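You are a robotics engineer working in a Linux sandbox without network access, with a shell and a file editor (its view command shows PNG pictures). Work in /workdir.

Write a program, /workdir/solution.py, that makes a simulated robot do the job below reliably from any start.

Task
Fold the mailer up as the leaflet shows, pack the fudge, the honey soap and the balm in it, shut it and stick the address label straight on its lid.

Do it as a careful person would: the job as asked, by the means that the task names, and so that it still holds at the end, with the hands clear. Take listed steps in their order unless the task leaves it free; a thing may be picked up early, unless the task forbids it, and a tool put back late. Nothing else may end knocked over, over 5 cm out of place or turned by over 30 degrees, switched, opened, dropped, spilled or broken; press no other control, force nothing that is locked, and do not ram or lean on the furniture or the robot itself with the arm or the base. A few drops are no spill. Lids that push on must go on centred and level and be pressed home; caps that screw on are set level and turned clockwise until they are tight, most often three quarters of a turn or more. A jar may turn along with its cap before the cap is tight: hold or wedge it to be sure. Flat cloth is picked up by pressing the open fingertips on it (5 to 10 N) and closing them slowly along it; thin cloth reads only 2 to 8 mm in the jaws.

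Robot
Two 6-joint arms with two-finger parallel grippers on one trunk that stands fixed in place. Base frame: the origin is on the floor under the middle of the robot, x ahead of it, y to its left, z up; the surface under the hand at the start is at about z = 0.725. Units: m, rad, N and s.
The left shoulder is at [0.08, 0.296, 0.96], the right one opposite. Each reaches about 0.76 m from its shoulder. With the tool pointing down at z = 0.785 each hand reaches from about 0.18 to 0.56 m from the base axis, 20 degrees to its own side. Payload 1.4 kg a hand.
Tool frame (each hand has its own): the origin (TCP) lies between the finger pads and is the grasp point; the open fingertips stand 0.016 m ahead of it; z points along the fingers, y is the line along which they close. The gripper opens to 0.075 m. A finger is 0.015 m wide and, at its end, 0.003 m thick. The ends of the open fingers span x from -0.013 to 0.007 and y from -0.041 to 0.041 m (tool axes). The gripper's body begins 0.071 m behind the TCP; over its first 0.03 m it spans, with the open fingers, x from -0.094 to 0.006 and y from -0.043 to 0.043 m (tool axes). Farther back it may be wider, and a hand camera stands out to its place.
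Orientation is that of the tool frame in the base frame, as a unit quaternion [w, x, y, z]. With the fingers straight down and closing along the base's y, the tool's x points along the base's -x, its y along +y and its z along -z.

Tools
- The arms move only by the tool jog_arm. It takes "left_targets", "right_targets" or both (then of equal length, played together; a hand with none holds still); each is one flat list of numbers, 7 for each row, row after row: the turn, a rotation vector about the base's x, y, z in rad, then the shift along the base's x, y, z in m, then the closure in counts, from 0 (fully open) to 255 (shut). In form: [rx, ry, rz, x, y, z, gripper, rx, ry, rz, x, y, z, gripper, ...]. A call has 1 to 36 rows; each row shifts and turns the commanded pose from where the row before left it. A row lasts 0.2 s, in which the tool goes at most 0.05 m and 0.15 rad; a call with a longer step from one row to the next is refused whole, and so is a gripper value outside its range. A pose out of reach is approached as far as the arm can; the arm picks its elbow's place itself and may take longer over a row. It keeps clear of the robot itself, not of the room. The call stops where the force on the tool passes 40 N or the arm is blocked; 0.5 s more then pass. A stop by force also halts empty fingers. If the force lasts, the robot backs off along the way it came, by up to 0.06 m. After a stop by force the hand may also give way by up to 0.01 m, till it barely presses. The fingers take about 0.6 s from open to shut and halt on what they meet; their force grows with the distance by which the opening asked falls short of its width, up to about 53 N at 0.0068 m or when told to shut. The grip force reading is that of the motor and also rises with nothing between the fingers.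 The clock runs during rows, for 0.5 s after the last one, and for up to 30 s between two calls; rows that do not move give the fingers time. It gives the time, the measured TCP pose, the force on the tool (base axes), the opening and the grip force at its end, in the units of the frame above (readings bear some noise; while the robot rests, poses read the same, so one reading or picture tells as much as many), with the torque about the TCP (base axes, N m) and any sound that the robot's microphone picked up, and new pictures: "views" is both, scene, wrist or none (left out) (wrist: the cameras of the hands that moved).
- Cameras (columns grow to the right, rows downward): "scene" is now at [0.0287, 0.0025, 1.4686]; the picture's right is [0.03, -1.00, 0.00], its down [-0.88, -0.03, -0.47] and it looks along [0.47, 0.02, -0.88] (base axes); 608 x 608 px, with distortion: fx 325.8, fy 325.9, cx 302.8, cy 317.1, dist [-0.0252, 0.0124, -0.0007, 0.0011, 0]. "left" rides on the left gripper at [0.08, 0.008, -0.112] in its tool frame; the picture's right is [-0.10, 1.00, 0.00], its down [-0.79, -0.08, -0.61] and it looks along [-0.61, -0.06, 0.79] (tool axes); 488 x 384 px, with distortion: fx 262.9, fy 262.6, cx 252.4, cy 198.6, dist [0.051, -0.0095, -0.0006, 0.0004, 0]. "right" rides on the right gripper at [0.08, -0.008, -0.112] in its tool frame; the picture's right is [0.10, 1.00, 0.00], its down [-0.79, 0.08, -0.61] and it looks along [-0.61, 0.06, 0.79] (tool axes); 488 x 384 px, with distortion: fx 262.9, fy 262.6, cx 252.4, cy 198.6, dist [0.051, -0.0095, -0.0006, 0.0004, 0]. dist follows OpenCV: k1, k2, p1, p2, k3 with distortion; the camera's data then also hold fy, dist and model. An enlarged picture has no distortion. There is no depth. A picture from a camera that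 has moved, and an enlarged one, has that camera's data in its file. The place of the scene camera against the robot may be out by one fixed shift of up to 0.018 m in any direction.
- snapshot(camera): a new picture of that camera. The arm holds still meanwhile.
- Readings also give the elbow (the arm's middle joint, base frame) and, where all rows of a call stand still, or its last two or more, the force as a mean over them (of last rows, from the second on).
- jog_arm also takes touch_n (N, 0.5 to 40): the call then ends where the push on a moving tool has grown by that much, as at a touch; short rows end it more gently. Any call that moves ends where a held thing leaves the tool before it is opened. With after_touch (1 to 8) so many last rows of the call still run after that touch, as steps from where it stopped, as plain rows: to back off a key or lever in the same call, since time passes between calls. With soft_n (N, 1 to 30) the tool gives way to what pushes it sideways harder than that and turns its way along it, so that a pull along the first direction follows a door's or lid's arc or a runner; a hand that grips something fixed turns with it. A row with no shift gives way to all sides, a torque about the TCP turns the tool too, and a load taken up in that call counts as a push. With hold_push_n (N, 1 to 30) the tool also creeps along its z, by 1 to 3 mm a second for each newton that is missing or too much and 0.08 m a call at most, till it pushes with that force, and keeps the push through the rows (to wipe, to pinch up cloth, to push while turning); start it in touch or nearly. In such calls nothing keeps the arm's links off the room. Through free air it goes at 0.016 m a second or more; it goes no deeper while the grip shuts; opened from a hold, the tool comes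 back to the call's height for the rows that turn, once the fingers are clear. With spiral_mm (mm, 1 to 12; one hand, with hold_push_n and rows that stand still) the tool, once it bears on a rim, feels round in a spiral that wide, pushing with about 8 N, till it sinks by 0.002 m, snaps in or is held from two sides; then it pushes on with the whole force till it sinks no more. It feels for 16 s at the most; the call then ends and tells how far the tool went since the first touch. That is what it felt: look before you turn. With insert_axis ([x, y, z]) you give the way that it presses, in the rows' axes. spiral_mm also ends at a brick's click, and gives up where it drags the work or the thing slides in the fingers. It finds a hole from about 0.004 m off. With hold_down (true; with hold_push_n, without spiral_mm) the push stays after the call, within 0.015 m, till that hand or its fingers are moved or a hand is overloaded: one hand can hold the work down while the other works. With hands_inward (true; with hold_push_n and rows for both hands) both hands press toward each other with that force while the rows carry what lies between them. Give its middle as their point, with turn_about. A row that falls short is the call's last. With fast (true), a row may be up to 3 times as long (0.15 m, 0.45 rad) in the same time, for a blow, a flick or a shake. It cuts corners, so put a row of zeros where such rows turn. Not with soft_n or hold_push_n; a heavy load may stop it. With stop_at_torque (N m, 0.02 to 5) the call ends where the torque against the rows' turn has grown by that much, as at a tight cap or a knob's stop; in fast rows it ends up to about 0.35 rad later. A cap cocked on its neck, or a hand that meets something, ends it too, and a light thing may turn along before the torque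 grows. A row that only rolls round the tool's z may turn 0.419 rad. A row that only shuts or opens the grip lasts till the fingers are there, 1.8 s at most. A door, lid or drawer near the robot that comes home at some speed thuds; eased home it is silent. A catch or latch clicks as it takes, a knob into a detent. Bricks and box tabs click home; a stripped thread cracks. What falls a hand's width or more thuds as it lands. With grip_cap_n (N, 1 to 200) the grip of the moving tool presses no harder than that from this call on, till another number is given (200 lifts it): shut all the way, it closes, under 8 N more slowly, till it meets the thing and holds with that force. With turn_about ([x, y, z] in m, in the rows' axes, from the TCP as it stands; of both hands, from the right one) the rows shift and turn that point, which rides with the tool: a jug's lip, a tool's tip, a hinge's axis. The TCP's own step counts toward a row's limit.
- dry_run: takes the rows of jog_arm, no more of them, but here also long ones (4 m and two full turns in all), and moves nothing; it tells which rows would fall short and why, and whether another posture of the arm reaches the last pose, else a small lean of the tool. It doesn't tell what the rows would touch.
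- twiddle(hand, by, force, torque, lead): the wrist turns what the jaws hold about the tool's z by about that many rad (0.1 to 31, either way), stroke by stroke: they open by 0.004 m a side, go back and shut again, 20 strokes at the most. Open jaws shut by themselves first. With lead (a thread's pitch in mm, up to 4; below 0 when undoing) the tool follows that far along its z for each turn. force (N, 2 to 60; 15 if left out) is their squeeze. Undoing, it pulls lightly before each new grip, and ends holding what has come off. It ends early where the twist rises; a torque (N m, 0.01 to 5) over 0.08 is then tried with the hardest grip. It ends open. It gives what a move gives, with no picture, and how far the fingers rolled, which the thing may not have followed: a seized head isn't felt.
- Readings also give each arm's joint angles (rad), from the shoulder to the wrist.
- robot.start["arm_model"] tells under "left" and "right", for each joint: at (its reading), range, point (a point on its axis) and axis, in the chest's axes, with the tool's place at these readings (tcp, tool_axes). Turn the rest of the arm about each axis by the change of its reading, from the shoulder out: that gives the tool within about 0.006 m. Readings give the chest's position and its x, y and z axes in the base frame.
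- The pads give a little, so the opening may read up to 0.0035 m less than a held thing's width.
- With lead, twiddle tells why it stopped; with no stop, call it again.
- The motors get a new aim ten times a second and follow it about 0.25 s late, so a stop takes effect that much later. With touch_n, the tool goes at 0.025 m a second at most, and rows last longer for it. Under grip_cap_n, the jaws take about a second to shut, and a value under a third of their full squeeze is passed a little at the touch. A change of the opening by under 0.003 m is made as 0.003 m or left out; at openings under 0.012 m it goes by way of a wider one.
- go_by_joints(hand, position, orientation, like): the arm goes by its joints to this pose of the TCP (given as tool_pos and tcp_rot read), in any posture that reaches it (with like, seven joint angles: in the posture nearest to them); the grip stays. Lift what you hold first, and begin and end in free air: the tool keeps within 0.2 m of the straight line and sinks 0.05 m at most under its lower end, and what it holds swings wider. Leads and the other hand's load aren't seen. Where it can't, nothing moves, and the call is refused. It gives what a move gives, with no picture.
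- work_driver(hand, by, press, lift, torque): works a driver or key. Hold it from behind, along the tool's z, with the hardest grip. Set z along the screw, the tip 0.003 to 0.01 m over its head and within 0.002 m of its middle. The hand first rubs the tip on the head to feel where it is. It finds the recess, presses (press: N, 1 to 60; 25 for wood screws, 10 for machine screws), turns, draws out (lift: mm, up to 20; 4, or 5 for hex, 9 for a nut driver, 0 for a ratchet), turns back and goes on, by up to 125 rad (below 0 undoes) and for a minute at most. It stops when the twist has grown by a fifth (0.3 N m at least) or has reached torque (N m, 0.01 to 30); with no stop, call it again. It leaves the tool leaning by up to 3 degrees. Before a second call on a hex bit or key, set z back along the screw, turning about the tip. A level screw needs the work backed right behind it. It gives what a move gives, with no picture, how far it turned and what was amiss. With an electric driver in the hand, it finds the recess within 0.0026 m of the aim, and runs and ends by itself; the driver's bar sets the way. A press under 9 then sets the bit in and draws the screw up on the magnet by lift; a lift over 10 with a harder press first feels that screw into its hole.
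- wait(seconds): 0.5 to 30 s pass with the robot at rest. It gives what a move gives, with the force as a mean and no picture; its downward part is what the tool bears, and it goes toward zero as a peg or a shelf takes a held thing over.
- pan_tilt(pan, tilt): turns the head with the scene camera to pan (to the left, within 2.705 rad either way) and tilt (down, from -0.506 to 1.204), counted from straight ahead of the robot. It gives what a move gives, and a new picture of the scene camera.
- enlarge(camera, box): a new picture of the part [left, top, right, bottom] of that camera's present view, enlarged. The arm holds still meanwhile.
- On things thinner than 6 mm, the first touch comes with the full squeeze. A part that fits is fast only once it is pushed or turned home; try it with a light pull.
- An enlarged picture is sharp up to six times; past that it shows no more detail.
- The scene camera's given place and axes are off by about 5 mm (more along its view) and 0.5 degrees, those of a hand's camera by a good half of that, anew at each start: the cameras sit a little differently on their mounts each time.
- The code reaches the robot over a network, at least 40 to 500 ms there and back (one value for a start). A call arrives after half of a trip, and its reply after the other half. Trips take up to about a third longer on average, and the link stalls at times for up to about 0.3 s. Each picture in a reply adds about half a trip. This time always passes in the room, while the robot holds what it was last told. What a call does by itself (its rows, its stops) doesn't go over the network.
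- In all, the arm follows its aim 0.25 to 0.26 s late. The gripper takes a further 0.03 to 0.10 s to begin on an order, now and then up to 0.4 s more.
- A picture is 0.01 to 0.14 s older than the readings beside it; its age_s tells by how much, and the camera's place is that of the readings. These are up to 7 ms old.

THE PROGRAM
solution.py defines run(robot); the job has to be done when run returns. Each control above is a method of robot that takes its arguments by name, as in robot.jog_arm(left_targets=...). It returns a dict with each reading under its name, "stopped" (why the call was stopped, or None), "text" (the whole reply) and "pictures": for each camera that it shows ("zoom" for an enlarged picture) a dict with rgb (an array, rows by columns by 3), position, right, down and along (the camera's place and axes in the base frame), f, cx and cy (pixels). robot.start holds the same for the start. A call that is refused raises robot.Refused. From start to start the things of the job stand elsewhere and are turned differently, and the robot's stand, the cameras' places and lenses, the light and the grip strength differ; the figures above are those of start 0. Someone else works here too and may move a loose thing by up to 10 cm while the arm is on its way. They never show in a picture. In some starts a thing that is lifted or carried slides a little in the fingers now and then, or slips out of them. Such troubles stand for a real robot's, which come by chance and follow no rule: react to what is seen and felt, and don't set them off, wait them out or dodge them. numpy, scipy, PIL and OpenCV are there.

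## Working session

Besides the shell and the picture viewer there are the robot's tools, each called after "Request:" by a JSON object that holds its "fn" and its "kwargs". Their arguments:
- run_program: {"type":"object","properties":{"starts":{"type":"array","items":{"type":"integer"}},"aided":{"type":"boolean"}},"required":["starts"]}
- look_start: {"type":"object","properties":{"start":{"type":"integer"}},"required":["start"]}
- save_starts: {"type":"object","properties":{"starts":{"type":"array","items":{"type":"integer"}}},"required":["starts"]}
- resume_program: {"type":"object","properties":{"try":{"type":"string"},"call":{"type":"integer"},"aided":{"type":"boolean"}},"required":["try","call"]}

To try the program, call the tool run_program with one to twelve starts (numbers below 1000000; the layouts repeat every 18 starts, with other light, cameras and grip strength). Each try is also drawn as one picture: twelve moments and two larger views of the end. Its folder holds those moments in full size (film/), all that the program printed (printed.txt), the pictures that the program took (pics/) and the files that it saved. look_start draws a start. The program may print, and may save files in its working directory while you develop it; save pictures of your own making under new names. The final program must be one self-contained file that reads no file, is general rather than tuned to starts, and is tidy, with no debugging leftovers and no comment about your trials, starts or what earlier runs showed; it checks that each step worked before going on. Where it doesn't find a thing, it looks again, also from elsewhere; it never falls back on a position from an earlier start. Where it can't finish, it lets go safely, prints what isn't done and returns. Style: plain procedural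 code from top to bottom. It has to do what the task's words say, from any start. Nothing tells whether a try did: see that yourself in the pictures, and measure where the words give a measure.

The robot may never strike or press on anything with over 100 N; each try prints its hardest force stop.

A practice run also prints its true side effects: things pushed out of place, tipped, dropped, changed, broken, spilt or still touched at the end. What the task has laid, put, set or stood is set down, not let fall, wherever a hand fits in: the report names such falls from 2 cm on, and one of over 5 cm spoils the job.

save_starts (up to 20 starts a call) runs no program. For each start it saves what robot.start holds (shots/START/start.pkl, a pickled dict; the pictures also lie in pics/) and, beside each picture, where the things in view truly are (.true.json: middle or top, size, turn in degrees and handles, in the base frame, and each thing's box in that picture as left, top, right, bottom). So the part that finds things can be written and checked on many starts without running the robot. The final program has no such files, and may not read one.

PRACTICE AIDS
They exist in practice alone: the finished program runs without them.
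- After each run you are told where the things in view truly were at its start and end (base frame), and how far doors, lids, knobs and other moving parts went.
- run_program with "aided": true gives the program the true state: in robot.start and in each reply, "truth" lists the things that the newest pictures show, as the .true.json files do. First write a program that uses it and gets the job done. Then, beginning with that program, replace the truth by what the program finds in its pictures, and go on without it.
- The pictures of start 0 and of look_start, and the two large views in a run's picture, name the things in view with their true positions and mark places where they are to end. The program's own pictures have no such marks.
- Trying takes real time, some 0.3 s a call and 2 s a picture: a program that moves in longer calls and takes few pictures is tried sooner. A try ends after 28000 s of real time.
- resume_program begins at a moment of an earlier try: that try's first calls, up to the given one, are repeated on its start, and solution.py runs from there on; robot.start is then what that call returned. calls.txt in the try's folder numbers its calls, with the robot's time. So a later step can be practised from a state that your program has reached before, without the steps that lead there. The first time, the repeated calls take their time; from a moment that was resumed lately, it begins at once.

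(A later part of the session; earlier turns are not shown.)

View /workdir/pics/m.png

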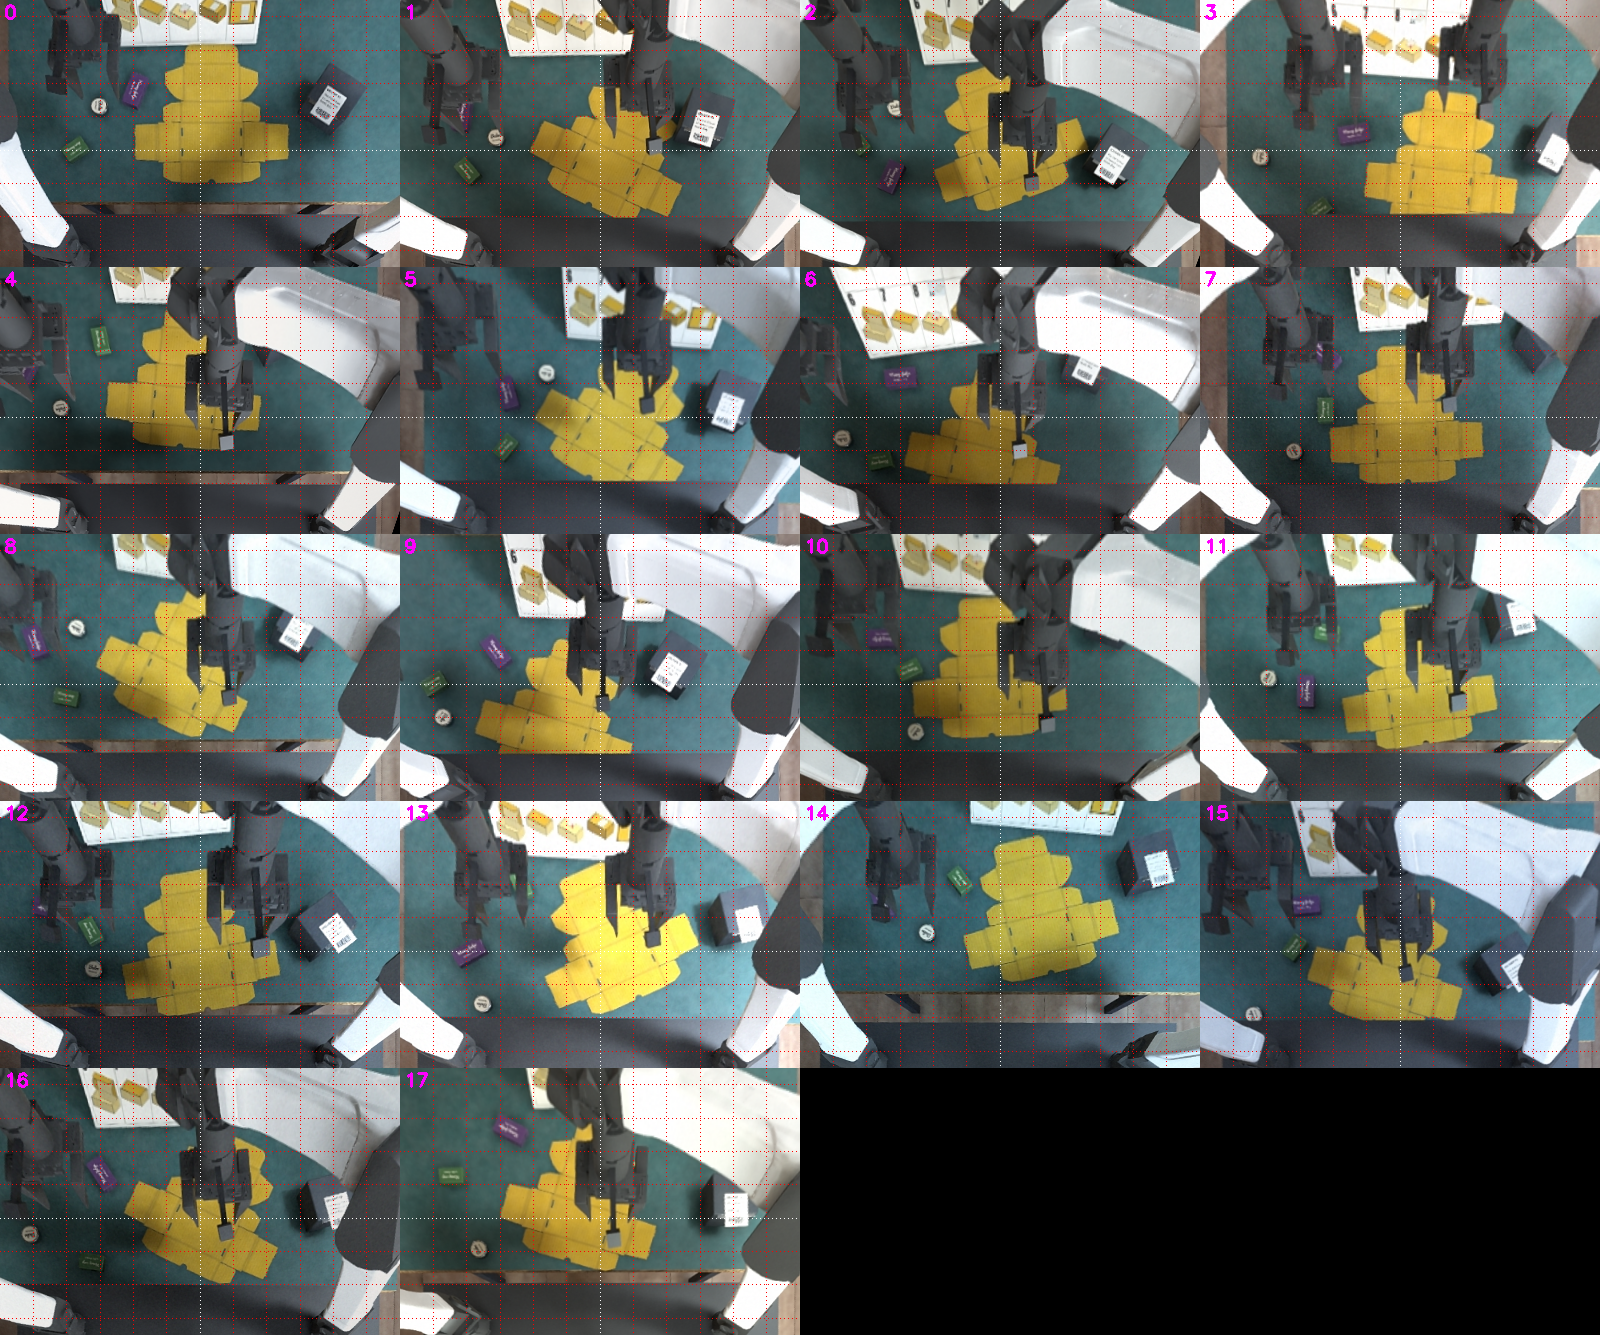

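View /workdir/pics/leaf.png

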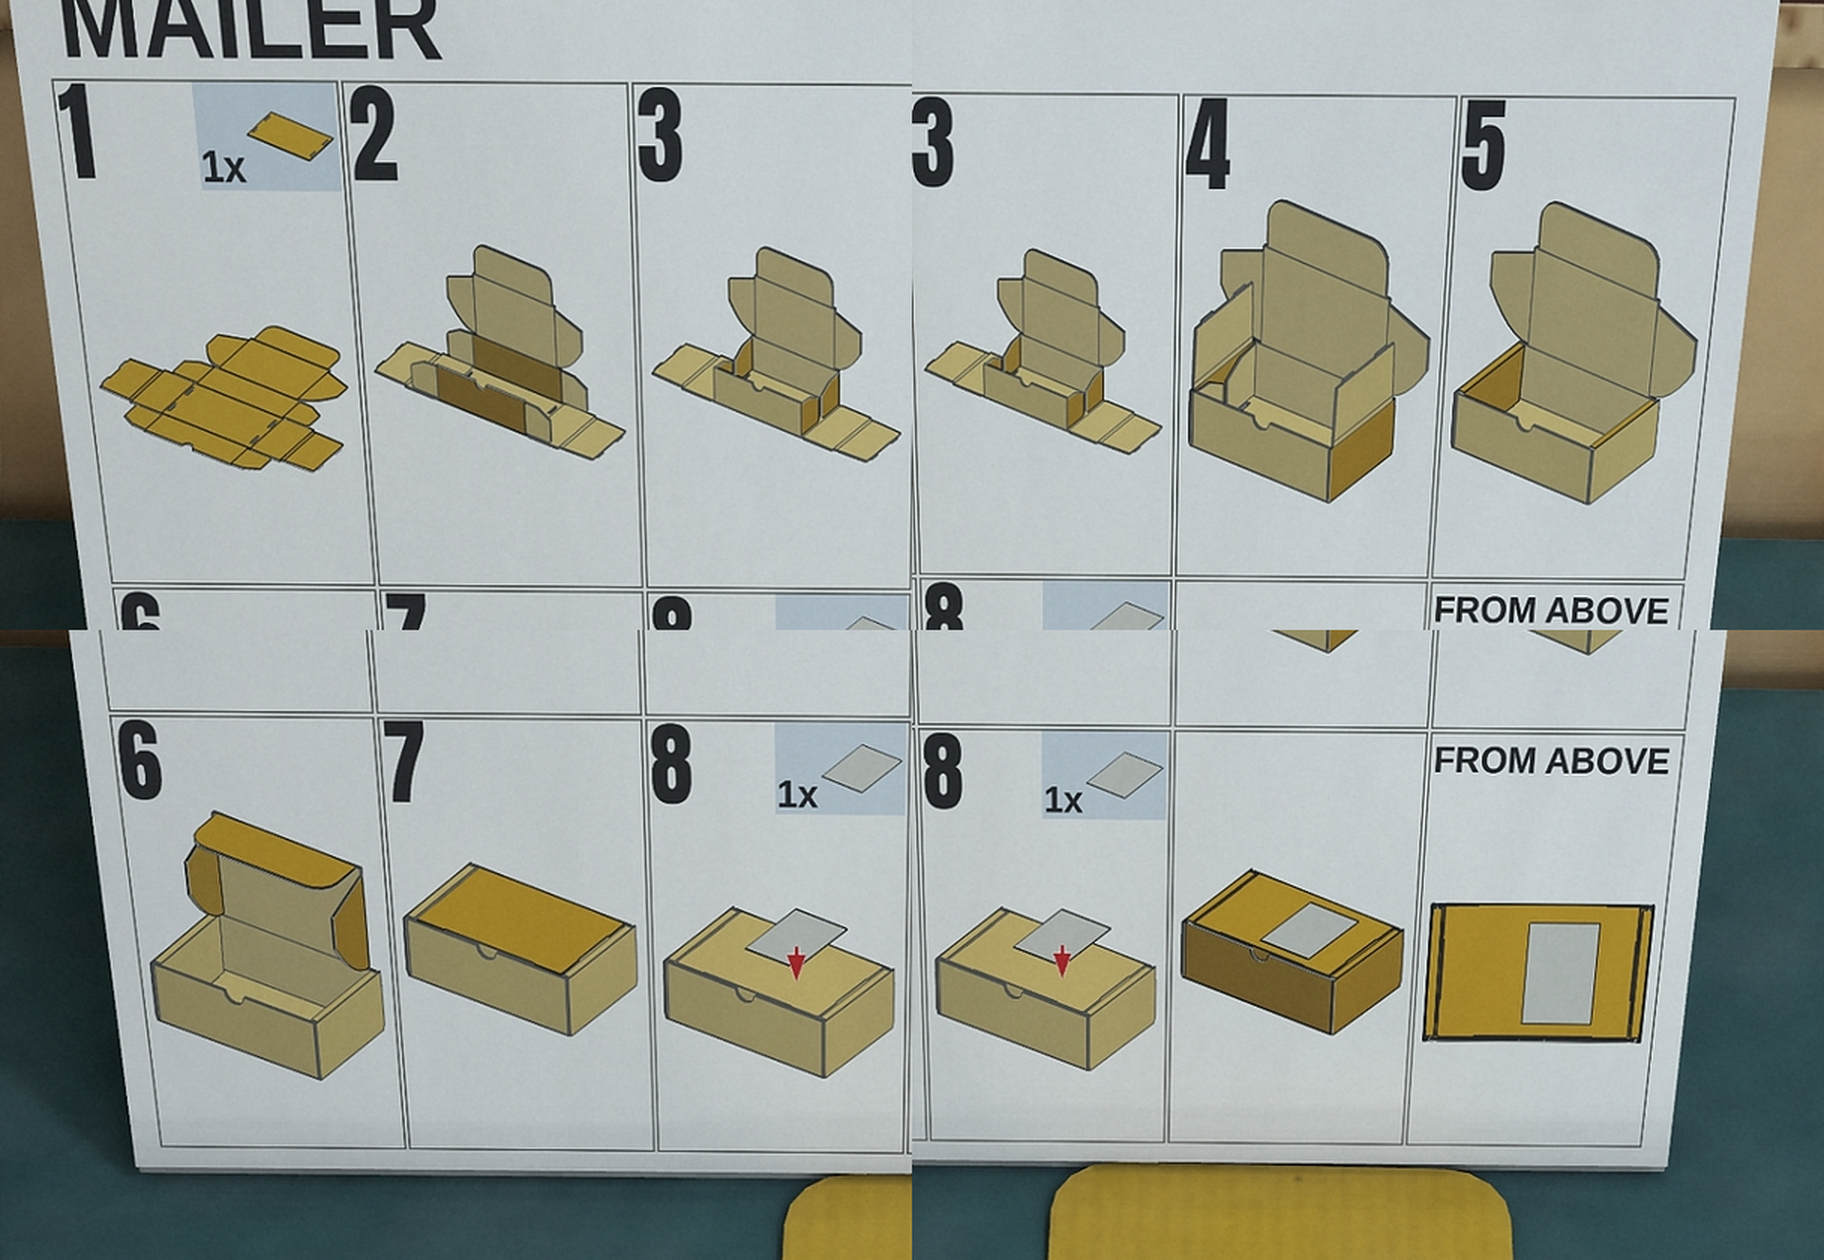

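```bash
cd /workdir; for r in 035 036 037 038; do echo "== $r"; grep -v "^truly" runs/${r}_start0/printed.txt | cut -c1-200 | head -40; done; ls runs/035_start0; cat shots/0/pics/000_scene.true.json | head -c 3000
```

```text
== 035
   down tip [184.2 142.4   2.5] aim [184.4 142.3   2.6] F [0.9 1.8 3.2] H [140.2  35.1   4.1] 15.3 T 81  box[325, 11, 727],-83,0 Lt=1
MARK down call 81 t 136.8
   in tip [184.4 134.3   2.1] aim [186.  114.    6.6] F [-3.9  8.3  1.1] H [141.5  34.3   3.5] 13.1 T 83  box[326, 13, 727],-84,0 Lt=1
   up tip [185.6 133.7  10.7] aim [186.  114.   18.6] F [ 0.3  6.8 -2.9] H [141.5  34.3   3.5] 14.7 T 85  box[326, 13, 727],-84,0 Lw=8 Lt=1
   20 tip [185.4 131.3  18.9] aim [186.  110.7  27.1] F [-0.5  6.7 -1.9] H [141.5  34.3   3.5] 14.4 T 87  box[326, 13, 727],-84,0 Lw=18 Lt=1
   28 tip [185.  128.2  26.2] aim [186.  107.7  34. ] F [-0.9  6.6 -0.4] H [141.8  34.5   3.7] 14.7 T 89  box[326, 13, 727],-84,0 Lw=26 Lt=1
   36 tip [185.4 124.1  34. ] aim [186.  103.7  40.4] F [-0.6  6.5  0.9] H [141.8  34.5   3.7] 13.8 T 91  box[326, 13, 727],-84,0 Lw=36 Lt=1
   free tip [183.2 150.6  37.4] aim [186. 150.  40.] F [ 4.2 -0.5 -1. ] H [141.6  34.8   3.7] 13.8 T 94  box[326, 13, 727],-84,0 Lw=16 Lt=1
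  SEEN  [351.3  16.1] 5.2 {'left wing': 16}
MARK wing call 98 t 158.3
   holder tip [175.6 141.4  12.9] aim [184.8 154.7 -10. ] F [-6.2  3.  17.2] H [-25.8  -7.6   1.2] 20.4 T 107  box[330, 17, 726],-85,0 Lw=16
MARK holder call 107 t 170.4
   under tip [177.9 121.4  12.7] aim [178. 122.   7.] F [-2.4  2.4  7.6] H [-21.3  -8.    1.5] 18.1 T 109  box[335, 15, 726],-89,0 Lw=16
   roll tip [175.2 111.9  35.1] aim [175. 108.  40.] F [ 1.4  1.2 -0.5] H [-21.9  -7.5   1.5] 19.1 T 111  box[335, 15, 726],-89,0 B=2 Lw=38
   in tip [162.2  95.2  48.5] aim [160.  92.  55.] F [-1.6  1.7  1.5] H [-21.3  -8.    1.5] 19.3 T 114  box[335, 15, 726],-89,0 B=4 Lw=59 L=2
   45 tip [117.8  77.4  52. ] aim [117.7  76.   53.5] F [-3.1 -1.5  2.2] H [-20.9  -7.6   1.6] 19.4 T 117  box[335, 15, 726],-89,0 Lw=28 Lt=1
   65 tip [87.3 78.  51. ] aim [88.6 76.  54.9] F [ 2.8  2.2 -2.5] H [-21.5  -7.1   1.6] 19.8 T 120  box[335, 15, 726],-89,0 Lw=28 Lt=1
   90 tip [61.1 77.1 54.4] aim [63.  76.  55.5] F [ 3.2  0.9 -2.5] H [-20.9  -7.6   1.6] 18.8 T 123  box[335, 15, 726],-89,0 Lw=28 Lt=1
   115 tip [39.2 76.7 50.3] aim [40.4 76.  51.4] F [ 1.7  0.3 -2. ] H [-21.5  -7.1   1.6] 18.9 T 126  box[335, 15, 726],-89,0 Lw=28 Lt=1
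   130 tip [26.7 77.2 44.7] aim [28.1 76.  45.5] F [ 2.1  0.9 -2. ] H [-21.5  -7.1   1.6] 18.8 T 129  box[335, 15, 726],-89,0 Lt=1
   142 tip [16.9 77.3 37. ] aim [19.5 76.  38.6] F [ 2.  -0.4 -1.5] H [-21.5  -7.1   1.6] 18.4 T 132  box[335, 15, 726],-89,0 Lt=1
MARK over call 133 t 187.3
== 036
   [stop] 103 stopped in row 21 (left hand): the force on the tool passed its limit at 40 N (the readings are from after the stop); the commanded pose is now the me
  SEEN  [350.7  15.5] 5.2 {'left wing': 14}
MARK clear call 106 t 176.2
   ready L [177.3 130.4  39.1] aim[175.4 126.1  37.2] F[ 4.6  1.4 -0.5] T 118  box[330, 17, 726],-85,0 Lw=13
MARK ready call 118 t 193.7
   under L [180.   91.6  39.1] aim[178.   85.3  39.5] F[ 3.5  1.4 -2.5] T 120  box[330, 17, 726],-85,0 Lw=16
   lift L [177.4  93.5  54.8] aim[175.   86.3  61.2] F[ 5.2  1.7 -4.3] T 122  box[330, 17, 726],-85,0 B=4 Lw=20 L=1
   25 L [158.9  78.6  73.8] aim[150.3  69.1  82.5] F[ 3.9  3.  -3.6] T 125  box[331, 16, 726],-85,0 B=14 Lw=24 L=6
   45 L [131.1  74.5 103.3] aim[119.5  65.8 111.2] F[ 5.8  3.1 -2.3] T 128  box[331, 16, 726],-86,0 B=33 Lw=24 L=7
   65 L [ 91.2  74.7 123.5] aim[ 80.2  67.1 128.4] F[ 1.4  0.2 -2. ] T 131  box[331, 16, 726],-86,0 B=55 Lw=22 L=7
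MARK first call 132 t 203.6
== 037
   top L [ 51.7  73.4 129. ] aim[ 42.6  66.8 131.1] F[ 4.3  3.  -1.4] T 135  box[331, 16, 726],-86,0 B=76 Lw=19 L=6
   out L [139.6 157.5  94.5] aim[136.7 151.5  94.3] F[-3.4 -1.8  1.9] T 137  box[331, 16, 726],-86,0 B=36 Lw=18
   in L [126.4  83.   32.3] aim[125.7  76.   33.5] F[ 3.2  1.1 -2.7] T 139  box[331, 16, 726],-86,0 B=36 Lw=18 Lt=1 L=1
MARK second call 139 t 215.3
   50 L [108.2  80.6  45.6] aim[105.2  74.   49.4] F[ 3.2  2.2 -2.3] R [-23.7  -6.3   1.9] aim[-27.4  -4.5  -1.5] F[-2.4 -2.8 17.5] T 141  box[331, 16, 726],-86,0 B=46 Lw=18 Lt=1
   70 L [88.2 79.9 53.7] aim[83.1 74.  55.7] F[ 5.6  2.2 -2.1] R [-23.7  -6.3   1.9] aim[-27.4  -4.5  -1.5] F[-3.  -3.  16.9] T 144  box[331, 16, 726],-86,0 B=66 Lw=18 Lt=1
   90 L [70.4 79.2 55.1] aim[63.  74.  55.5] F[ 5.7  1.7 -0.6] R [-23.7  -6.3   1.9] aim[-27.4  -4.5  -1.5] F[-2.7 -2.  16.8] T 147  box[331, 16, 726],-86,0 B=84 Lw=18 Lt=1
   115 L [55.7 77.8 52.2] aim[40.4 74.  51.4] F[5.8 3.1 1.3] R [-23.7  -6.3   1.9] aim[-27.4  -4.5  -1.5] F[-2.7 -1.9 17. ] T 150  box[331, 16, 726],-86,0 B=100 Lw=18 Lt=1 L=-3
   130 L [51.  78.  48.7] aim[28.1 74.  45.5] F[7.8 5.8 4.4] R [-23.7  -6.3   1.9] aim[-27.4  -4.5  -1.5] F[-2.2 -2.  17.7] T 153  box[331, 16, 726],-86,0 B=105 Lbe=2 Lw=18 Lt=1 L=-10
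   142 L [48.9 76.4 45.6] aim[19.5 74.  38.6] F[6.1 6.2 5.7] R [-23.7  -6.3   1.9] aim[-27.4  -4.5  -1.5] F[-2.3 -1.4 17.6] T 156  box[331, 16, 726],-86,0 B=109 Lbe=4 Lw=18 Lt=1 L=-15
   155 L [44.7 74.1 39.9] aim[12.1 74.  29.4] F[ 5.2  6.7 10. ] R [-23.5  -6.5   2. ] aim[-27.4  -4.5  -1.5] F[-2.8 -0.8 16.5] T 159  box[331, 16, 726],-86,0 B=114 Lbe=3 Lw=18 Lt=1 L=-23
MARK over call 160 t 227.5
== 038
   50 L [107.6  75.2  47. ] aim[104.1  67.6  51.2] F[ 4.7  3.  -3.1] T 150  box[331, 16, 726],-86,0 B=46 Lw=18 Lt=1
   70 L [84.  72.4 56.9] aim[79.2 67.  60.4] F[ 6.4  1.2 -2. ] T 152  box[331, 16, 726],-86,0 B=69 Lw=18 Lt=1
   88 L [65.  73.1 60.2] aim[59.2 68.5 59.9] F[ 5.  0. -3.] T 154  box[331, 16, 726],-86,0 B=88 Lw=18 Lt=1
   102 L [53.5 73.4 54.7] aim[45.9 69.2 54.4] F[ 3.5  0.3 -1.2] T 156  box[331, 16, 726],-86,0 B=101 Lw=18 Lt=1
   114 L [44.8 73.2 52.9] aim[33.5 69.8 51.3] F[6.4 1.7 0.6] T 158  box[331, 16, 726],-86,0 B=110 Lw=18 Lt=1 L=-4
   124 L [38.9 71.9 50.5] aim[21.1 70.8 46.4] F[8.  2.6 1.1] T 161  box[331, 16, 726],-86,0 B=116 Lw=18 Lt=1 L=-11
   132 L [31.3 72.5 45.8] aim[ 8.3 73.5 40.2] F[8.8 1.  3.2] T 163  box[331, 16, 726],-86,0 B=124 Lw=18 Lt=1 L=-22
   138 L [24.1 72.7 40.9] aim[-1.2 75.6 35.4] F[7.6 0.5 3.3] T 166  box[331, 16, 726],-86,0 B=134 Lw=18 Lt=1 L=-34
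   142 L [21.7 73.4 39.1] aim[-5.7 76.9 33.4] F[ 6.8 -1.6  2.8] T 168  box[331, 16, 726],-86,0 B=135 Lbe=-1 Lw=18 Lt=1 L=-36
   142 L [21.4 74.2 38.9] aim[-7.8 77.5 33.2] F[ 6.6 -1.7  4.8] T 171  box[331, 16, 726],-86,0 B=135 Lbe=-2 Lw=18 Lt=1 L=-36
   held L [21.4 73.9 39.1] aim[-7.8 77.5 33.2] F[ 6.  -0.9  5.3] R [-31.6  -4.7   3. ] aim[-33.3  -4.8  -0.1] F[-6.4 -2.  18.5] T 174  box[331, 16, 726],-85,0 B=136 Lbe=-2 Lw=18 Lt=1 L=-36
   free L [ 83.8 173.7  52.4] aim[ 81.4 170.   51. ] F[-4.2 -2.1  2. ] R [-31.6  -4.7   3. ] aim[-33.3  -4.8  -0.1] F[-6.3 -4.3 18.2] T 178  box[331, 16, 726],-85,0 B=75 Lbe=-1 Lw=18 Lt=1
0.9023972602739726
  SEEN  [352.8  15.3] 4.4 {'left wing': 19, 'back': 76, 'lid': -20, 'tuck': -1, 'left back ear': 1}
T 184  box[332, 17, 726],-85,0 Lbe=-1 Lw=18 Lt=1
MARK back call 185 t 257.7
a.png
b.png
c045.png
c065.png
c090.png
c115.png
c130.png
c142.png
calls.txt
film
film.png
pics
printed.txt
solution.py
state_down.pkl
state_holder.pkl
state_over.pkl
state_wing.pkl
{"time_s": 0.0, "things": [{"name": "mailer", "centre": [0.406, -0.031, 0.726], "size": [0.186, 0.113, 0.003], "yaw": -90.0, "tilt": 0, "foot_top_z": [0.725, 0.728], "box": [284, 298, 360, 341]}, {"name": "fudge", "centre": [0.55, 0.192, 0.734], "size": [0.09, 0.048, 0.018], "yaw": 158.0, "tilt": 0, "foot_top_z": [0.725, 0.743], "box": [226, 253, 257, 286]}, {"name": "mailer inside", "top": [0.41, -0.031, 0.728], "size": [0.142, 0.086], "yaw": -90.0}, {"name": "honey soap", "centre": [0.38, 0.367, 0.734], "size": [0.07, 0.045, 0.018], "yaw": -55.0, "tilt": 0, "foot_top_z": [0.725, 0.743], "box": [147, 309, 181, 337]}, {"name": "balm", "centre": [0.502, 0.295, 0.734], "size": [0.049, 0.049, 0.018], "yaw": 175.0, "tilt": 0, "foot_top_z": [0.725, 0.743], "box": [191, 273, 210, 292]}, {"name":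 "address label", "centre": [0.464, -0.336, 0.8], "size": [0.06, 0.085, 0.0], "yaw": -123.0, "tilt": 0, "foot_top_z": [0.799, 0.801], "box": [432, 270, 469, 306]}, {"name": "mailer left inner wall", "centre": [0.405, 0.164, 0.726], "handles": [[0.405, 0.187, 0.726]], "moves": "turns", "axis": [1.0, 0.0, 0.0], "pivot": [0.405, 0.133, 0.726], "now": 0.0, "shut_open": [90.0, 0.0], "box": [231, 299, 260, 337]}, {"name": "mailer left wall top", "centre": [0.405, 0.129, 0.726], "moves": "turns", "axis": [1.0, 0.0, 0.0], "pivot": [0.405, 0.126, 0.726], "now": 0.0, "shut_open": [90.0, 0.0], "box": [256, 299, 262, 337]}, {"name": "mailer left outer wall", "centre": [0.406, 0.094, 0.726], "moves": "turns", "axis": [1.0, 0.0, 0.0], "pivot": [0.406, 0.063, 0.726], "now": -0.0, "shut_open": [90.0, 0.0], "box": [258, 298, 287, 339]}, {"name": "label feeder", "centre": [0.498, -0.358, 0.762], "size": [0.12, 0.118, 0.075], "yaw": -123.0, "tilt": 0, "foot_top_z": [0.725, 0.8], "box": [417, 250, 488, 316]}, {"name": "mailer left front ear", "centre": [0.319, 0.084, 0.726], "handles": [[0.323, 0.104, 0.726]], "moves": "turns", "axis": [1.0, 0.0, 0.0], "pivot": [0.317, 0.059, 0.726], "now": -0.0, "shut_open": [90.0, 0.0], "box": [263, 339, 286, 362]}, {"name": "mailer left back ear", "centre": [0.492, 0.085, 0.726], "handles": [[0.488, 0.104, 0.726]], "moves": "turns", "axis": [1.0, 0.0, 0.0], "pivot": [0.494, 0.06, 0.726], "now": 0.0, "shut_open": [90.0, 0.0], "box": [268, 280, 289, 298]}, {"name": "mailer left lid wing", "centre": [0.58, 0.075, 0.726], "handles": [[0.592, 0.098, 0.726]], "moves": "turns", "axis": [1.0, 0.0, 0.0], "pivot": [0.578, 0.052, 0.726], "now": 0.0, "shut_open": [90.0, 0.0], "box": [274, 249, 293, 278]}, {"name": "mailer front wall", "centre": [0.318, -0.031, 0.726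], "moves": "turns", "axis": [0.0, 1.0, 0.0], "pivot": [0.349, -0.031, 0.726], "now": 0.0, "shut_open": [90.0, 0.0], "box": [283, 338, 361, 365]}, {"name": "mailer right inner wall", "centre": [0.406, -0.225, 0.726], "handles": [[0.406, -0.248, 0.726]], "moves": "turns", "axis": [-1.0, 0.0, 0.0], "pivot": [0.406, -0.194, 0.726], "now": 0.0, "shut_open": [90.0, 0.0], "box": [384, 302, 414, 340]}, 
```

```bash
cd /workdir; for r in 024 035 036 037; do echo "== $r"; awk '/^STATE=/{f=1;next} f' runs/${r}_start0/solution.py | cut -c1-220; done; echo; tail -22 runs/024_start0/solution.py | cut -c1-200; grep -n -A14 "^def bear_down" runs/049_start0/solution.py | cut -c1-200
```

```text
== 024
== 035
def side_hand(p, az, el, spin=0): return hand(p, -az, 0, -(90 - el)) @ turn(Z, spin)
def run(robot):
    restore(robot)
    global rep
    rep = lambda *a: None
    s, o, B = "left", "right", S["box"]
    H = B @ hand((140, 35, CARD), 40, 32, 0)
    P = B @ hand((186, 143, 0), 0, 5, -15)
    move({o: [(posture(o, shift(0, 0, 80) @ H), 0.0)], s: [(posture(s, shift(0, 0, 80) @ P), 0.0)]}, speed=220)
    move({o: [shift(0, 0, 5) @ H], s: [shift(0, 0, 15) @ P]}, settle=1)
    bear_down(o, H, 20)
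    slid = shift((tip(o) - H)[:3, 3] * (1, 1, 0))
    B = S["box"] = slid @ B; P = slid @ P
    go(s, shift(0, 0, 5) @ P, settle=1)
    bear_down(s, P, 3)
    def st(t):
        print("  ", t, "tip", (inv(B) @ tip(s))[:3, 3], "aim", (inv(B) @ aim(s))[:3, 3], "F", force(s), "H", (inv(B) @ tip(o))[:3, 3], force(o)[2], end=" "); truth()
    st("down"); mark("down")
    z = (inv(B) @ aim(s))[2, 3]
    go(s, *[B @ hand((186, v, z + dz), 0, 5, -15) for v, dz in ((128, 1.5), (114, 4))], speed=30, settle=1); st("in")
    go(s, *[B @ hand((186, v, z + dz), 0, 5, -15) for v, dz in ((114, 6), (114, 8), (114, 11), (114, 16))], speed=30, settle=1); st("up")
    for a in (20, 28, 36):
        r = np.radians(a)
        go(s, B @ hand((186, 114 - 54 * (1 - np.cos(r)), z + 6 + 54 * np.sin(r)), 0, 5, -15), speed=30, settle=1); st(a)
    pause(3)
    go(s, B @ hand((186, 150, 40), 0, 5, -15), speed=60, settle=1); st("free")
    if S["robot"].fresh["mailer left lid wing"]["now"] < 4: return
    ease_off(o)
    park(*SIDES); look_at_mailer(**{"left wing": 20}); show(); B = S["box"]; mark("wing")
    H = B @ hand((-25, -5, CARD), 90, 15, -8)
    P = B @ hand((178, 146, 6), 0, 5, -45)
    move({o: [(posture(o, shift(0, 0, 80) @ H), 0.0)], s: [(posture(s, shift(0, 20, 60) @ P), 0.0)]}, speed=220)
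    move({o: [shift(0, 0, 5) @ H], s: [P]}, settle=1)
    bear_down(o, H, 24); steer(s, P); st("holder"); mark("holder")
    go(s, B @ hand((178, 122, 7), 0, 5, -45), speed=60, settle=1); st("under")
    go(s, B @ hand((175, 108, 40), 0, 5, -60), speed=60, settle=1); st("roll"); photo("a")
    go(s, B @ side_hand((160, 92, 55), 0, 22), speed=60, settle=1); st("in"); photo("b")
    for th, r, az, el in [(45, 80, 12, 15), (65, 62, 12, 15), (90, 54, 8, 20), (115, 52, 0, 35), (130, 52, -5, 40), (142, 52, -10, 45)]:
        p = apply(panel_pose("back", {"back": th}), (56.5 + r, 76, -5))
        go(s, B @ side_hand(p, az, el), speed=60, settle=1); st(th); photo(f"c{th:03d}")
    mark("over")
== 036
def hold(o, H, load):
    travel(o, shift(0, 0, 80) @ H, 0.0); go(o, shift(0, 0, 5) @ H, settle=1)
    bear_down(o, H, load)
    S["box"] = shift((tip(o) - H)[:3, 3] * (1, 1, 0)) @ S["box"]
def run(robot):
    restore(robot)
    global rep
    rep = lambda *a: None
    s, o = "left", "right"
    shove("fudge", (330, 460), 0); park(s)
    look_at_mailer(); show(); mark("clear")
    H = S["box"] @ hand((-25, -5, CARD), 90, 15, -8)
    hold(o, H, 24); B = S["box"]
    low = lambda p, az, el, spin=0: finger_at(B @ side_hand(p, az, el, spin), 1, OPEN)
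    P = low((178, 146, 5), 0, 23)
    travel(s, shift(0, 20, 60) @ P, OPEN); go(s, P, settle=1); steer(s, P); st("ready", s); mark("ready")
    go(s, low((178, 100, 5), 0, 23), speed=60, settle=1); st("under", s)
    go(s, low((175, 96, 25), 0, 15), speed=60, settle=1); st("lift", s); photo("a")
    for th, v, el, spin in [(25, 78, 14, 10), (45, 74, 14, 25), (65, 74, 14, 40)]:
        p = apply(panel_pose("back", {"back": th}), (56.5 + 110, v, 0))
        go(s, low(p, 0, el, spin), speed=60, settle=1); st(th, s); photo(f"c{th:03d}")
    mark("first")
== 037
def run(robot):
    restore(robot)
    s, o, B = "left", "right", S["box"]
    low = lambda p, az, el, spin=0: finger_at(B @ side_hand(p, az, el, spin), 1, OPEN)
    at = lambda th, r, v, w: apply(panel_pose("back", {"back": th}), (56.5 + r, v, w))
    go(s, low(at(82, 110, 72, 0), 0, 14, 55), speed=60, settle=1); pause(3); st("top", s)
    go(s, low(at(35, 110, 78, 0), 0, 14, 20), low(at(33, 110, 160, 0), 0, 14, 20), speed=100, settle=1); st("out", s)
    go(s, (B @ side_hand(at(35, 75, 160, -12), 12, 15), 0.0), B @ side_hand(at(35, 75, 76, -12), 12, 15), speed=100, settle=1); st("in", s); mark("second")
    for th, r, az, el in [(50, 68, 12, 15), (70, 60, 12, 15), (90, 54, 8, 20), (115, 52, 0, 35), (130, 52, -5, 40), (142, 52, -10, 45), (155, 52, -10, 45)]:
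        go(s, B @ side_hand(at(th, r, 74, -5), az, el), speed=60, settle=1); st(th, s, o); photo(f"c{th:03d}")
    mark("over")

def photo(name, camera=None):
    v = snapshot(camera) if camera else close_up(apply(S["box"], [(-130, -170, 0), (-130, 170, 0), (120, 170, 150), (120, -170, 150)]))
    cv2.imwrite(name + ".png", v["rgb"].astype(np.uint8)[..., ::-1])
def run(robot):
    robot = Counting(robot, 0)
    begin(robot)
    for s in SIDES: calibrate(s)
    show(); truth(); mark("cal")
    goal = shift(335, 10, TABLE) @ turn(Z, 8)
    for _ in range(2):
        drag(goal, {s: hand((30, SIGN[s] * 125, CARD), 0) for s in SIDES})
        park(*SIDES)
        print(look_at_mailer()); show(); truth()
    mark("dragged")
    s = "left"
    travel(s, S["box"] @ hand((0, 190, 100), 0), OPEN)
    for stroke in (24, 40):
        th = S["angles"].get("left inner", 0)
        prise(s, (0, 158), 0, 1, 5 + 61 * np.cos(np.radians(th)), stroke)
        go(s, shift(0, 120, 60) @ aim(s))
        print(look_at_mailer(**{"left inner": 20})); show(); truth("free")
    mark("side")
710:def bear_down(side, spot, load):
711-    """From just above a spot, sets the fingertips on it and presses straight down with about this force."""
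712-    lead({side: shift(0, 0, 7) @ spot}, speed=40, settle=1)
713-    sag, free = S[side]["aim"] - joints(side), force(side)[2]
714-    go(side, loaded(side, spot, -0.5 * load * Z, sag), speed=40, settle=1)
715-    spot = shift(0, 0, tip(side)[2, 3] - spot[2, 3]) @ spot
716-    asked = 0.8 * load
717-    for _ in range(3):
718-        go(side, loaded(side, spot, -asked * Z, sag), speed=40, settle=2)
719-        missing = load - (force(side)[2] - free)
720-        print("     bear", asked, force(side), (tip(side) - spot)[:3, 3])
721-        if abs(missing) < 2 + 0.1 * load:
722-            break
723-        asked += np.clip(missing, -8, 8)
724-
```

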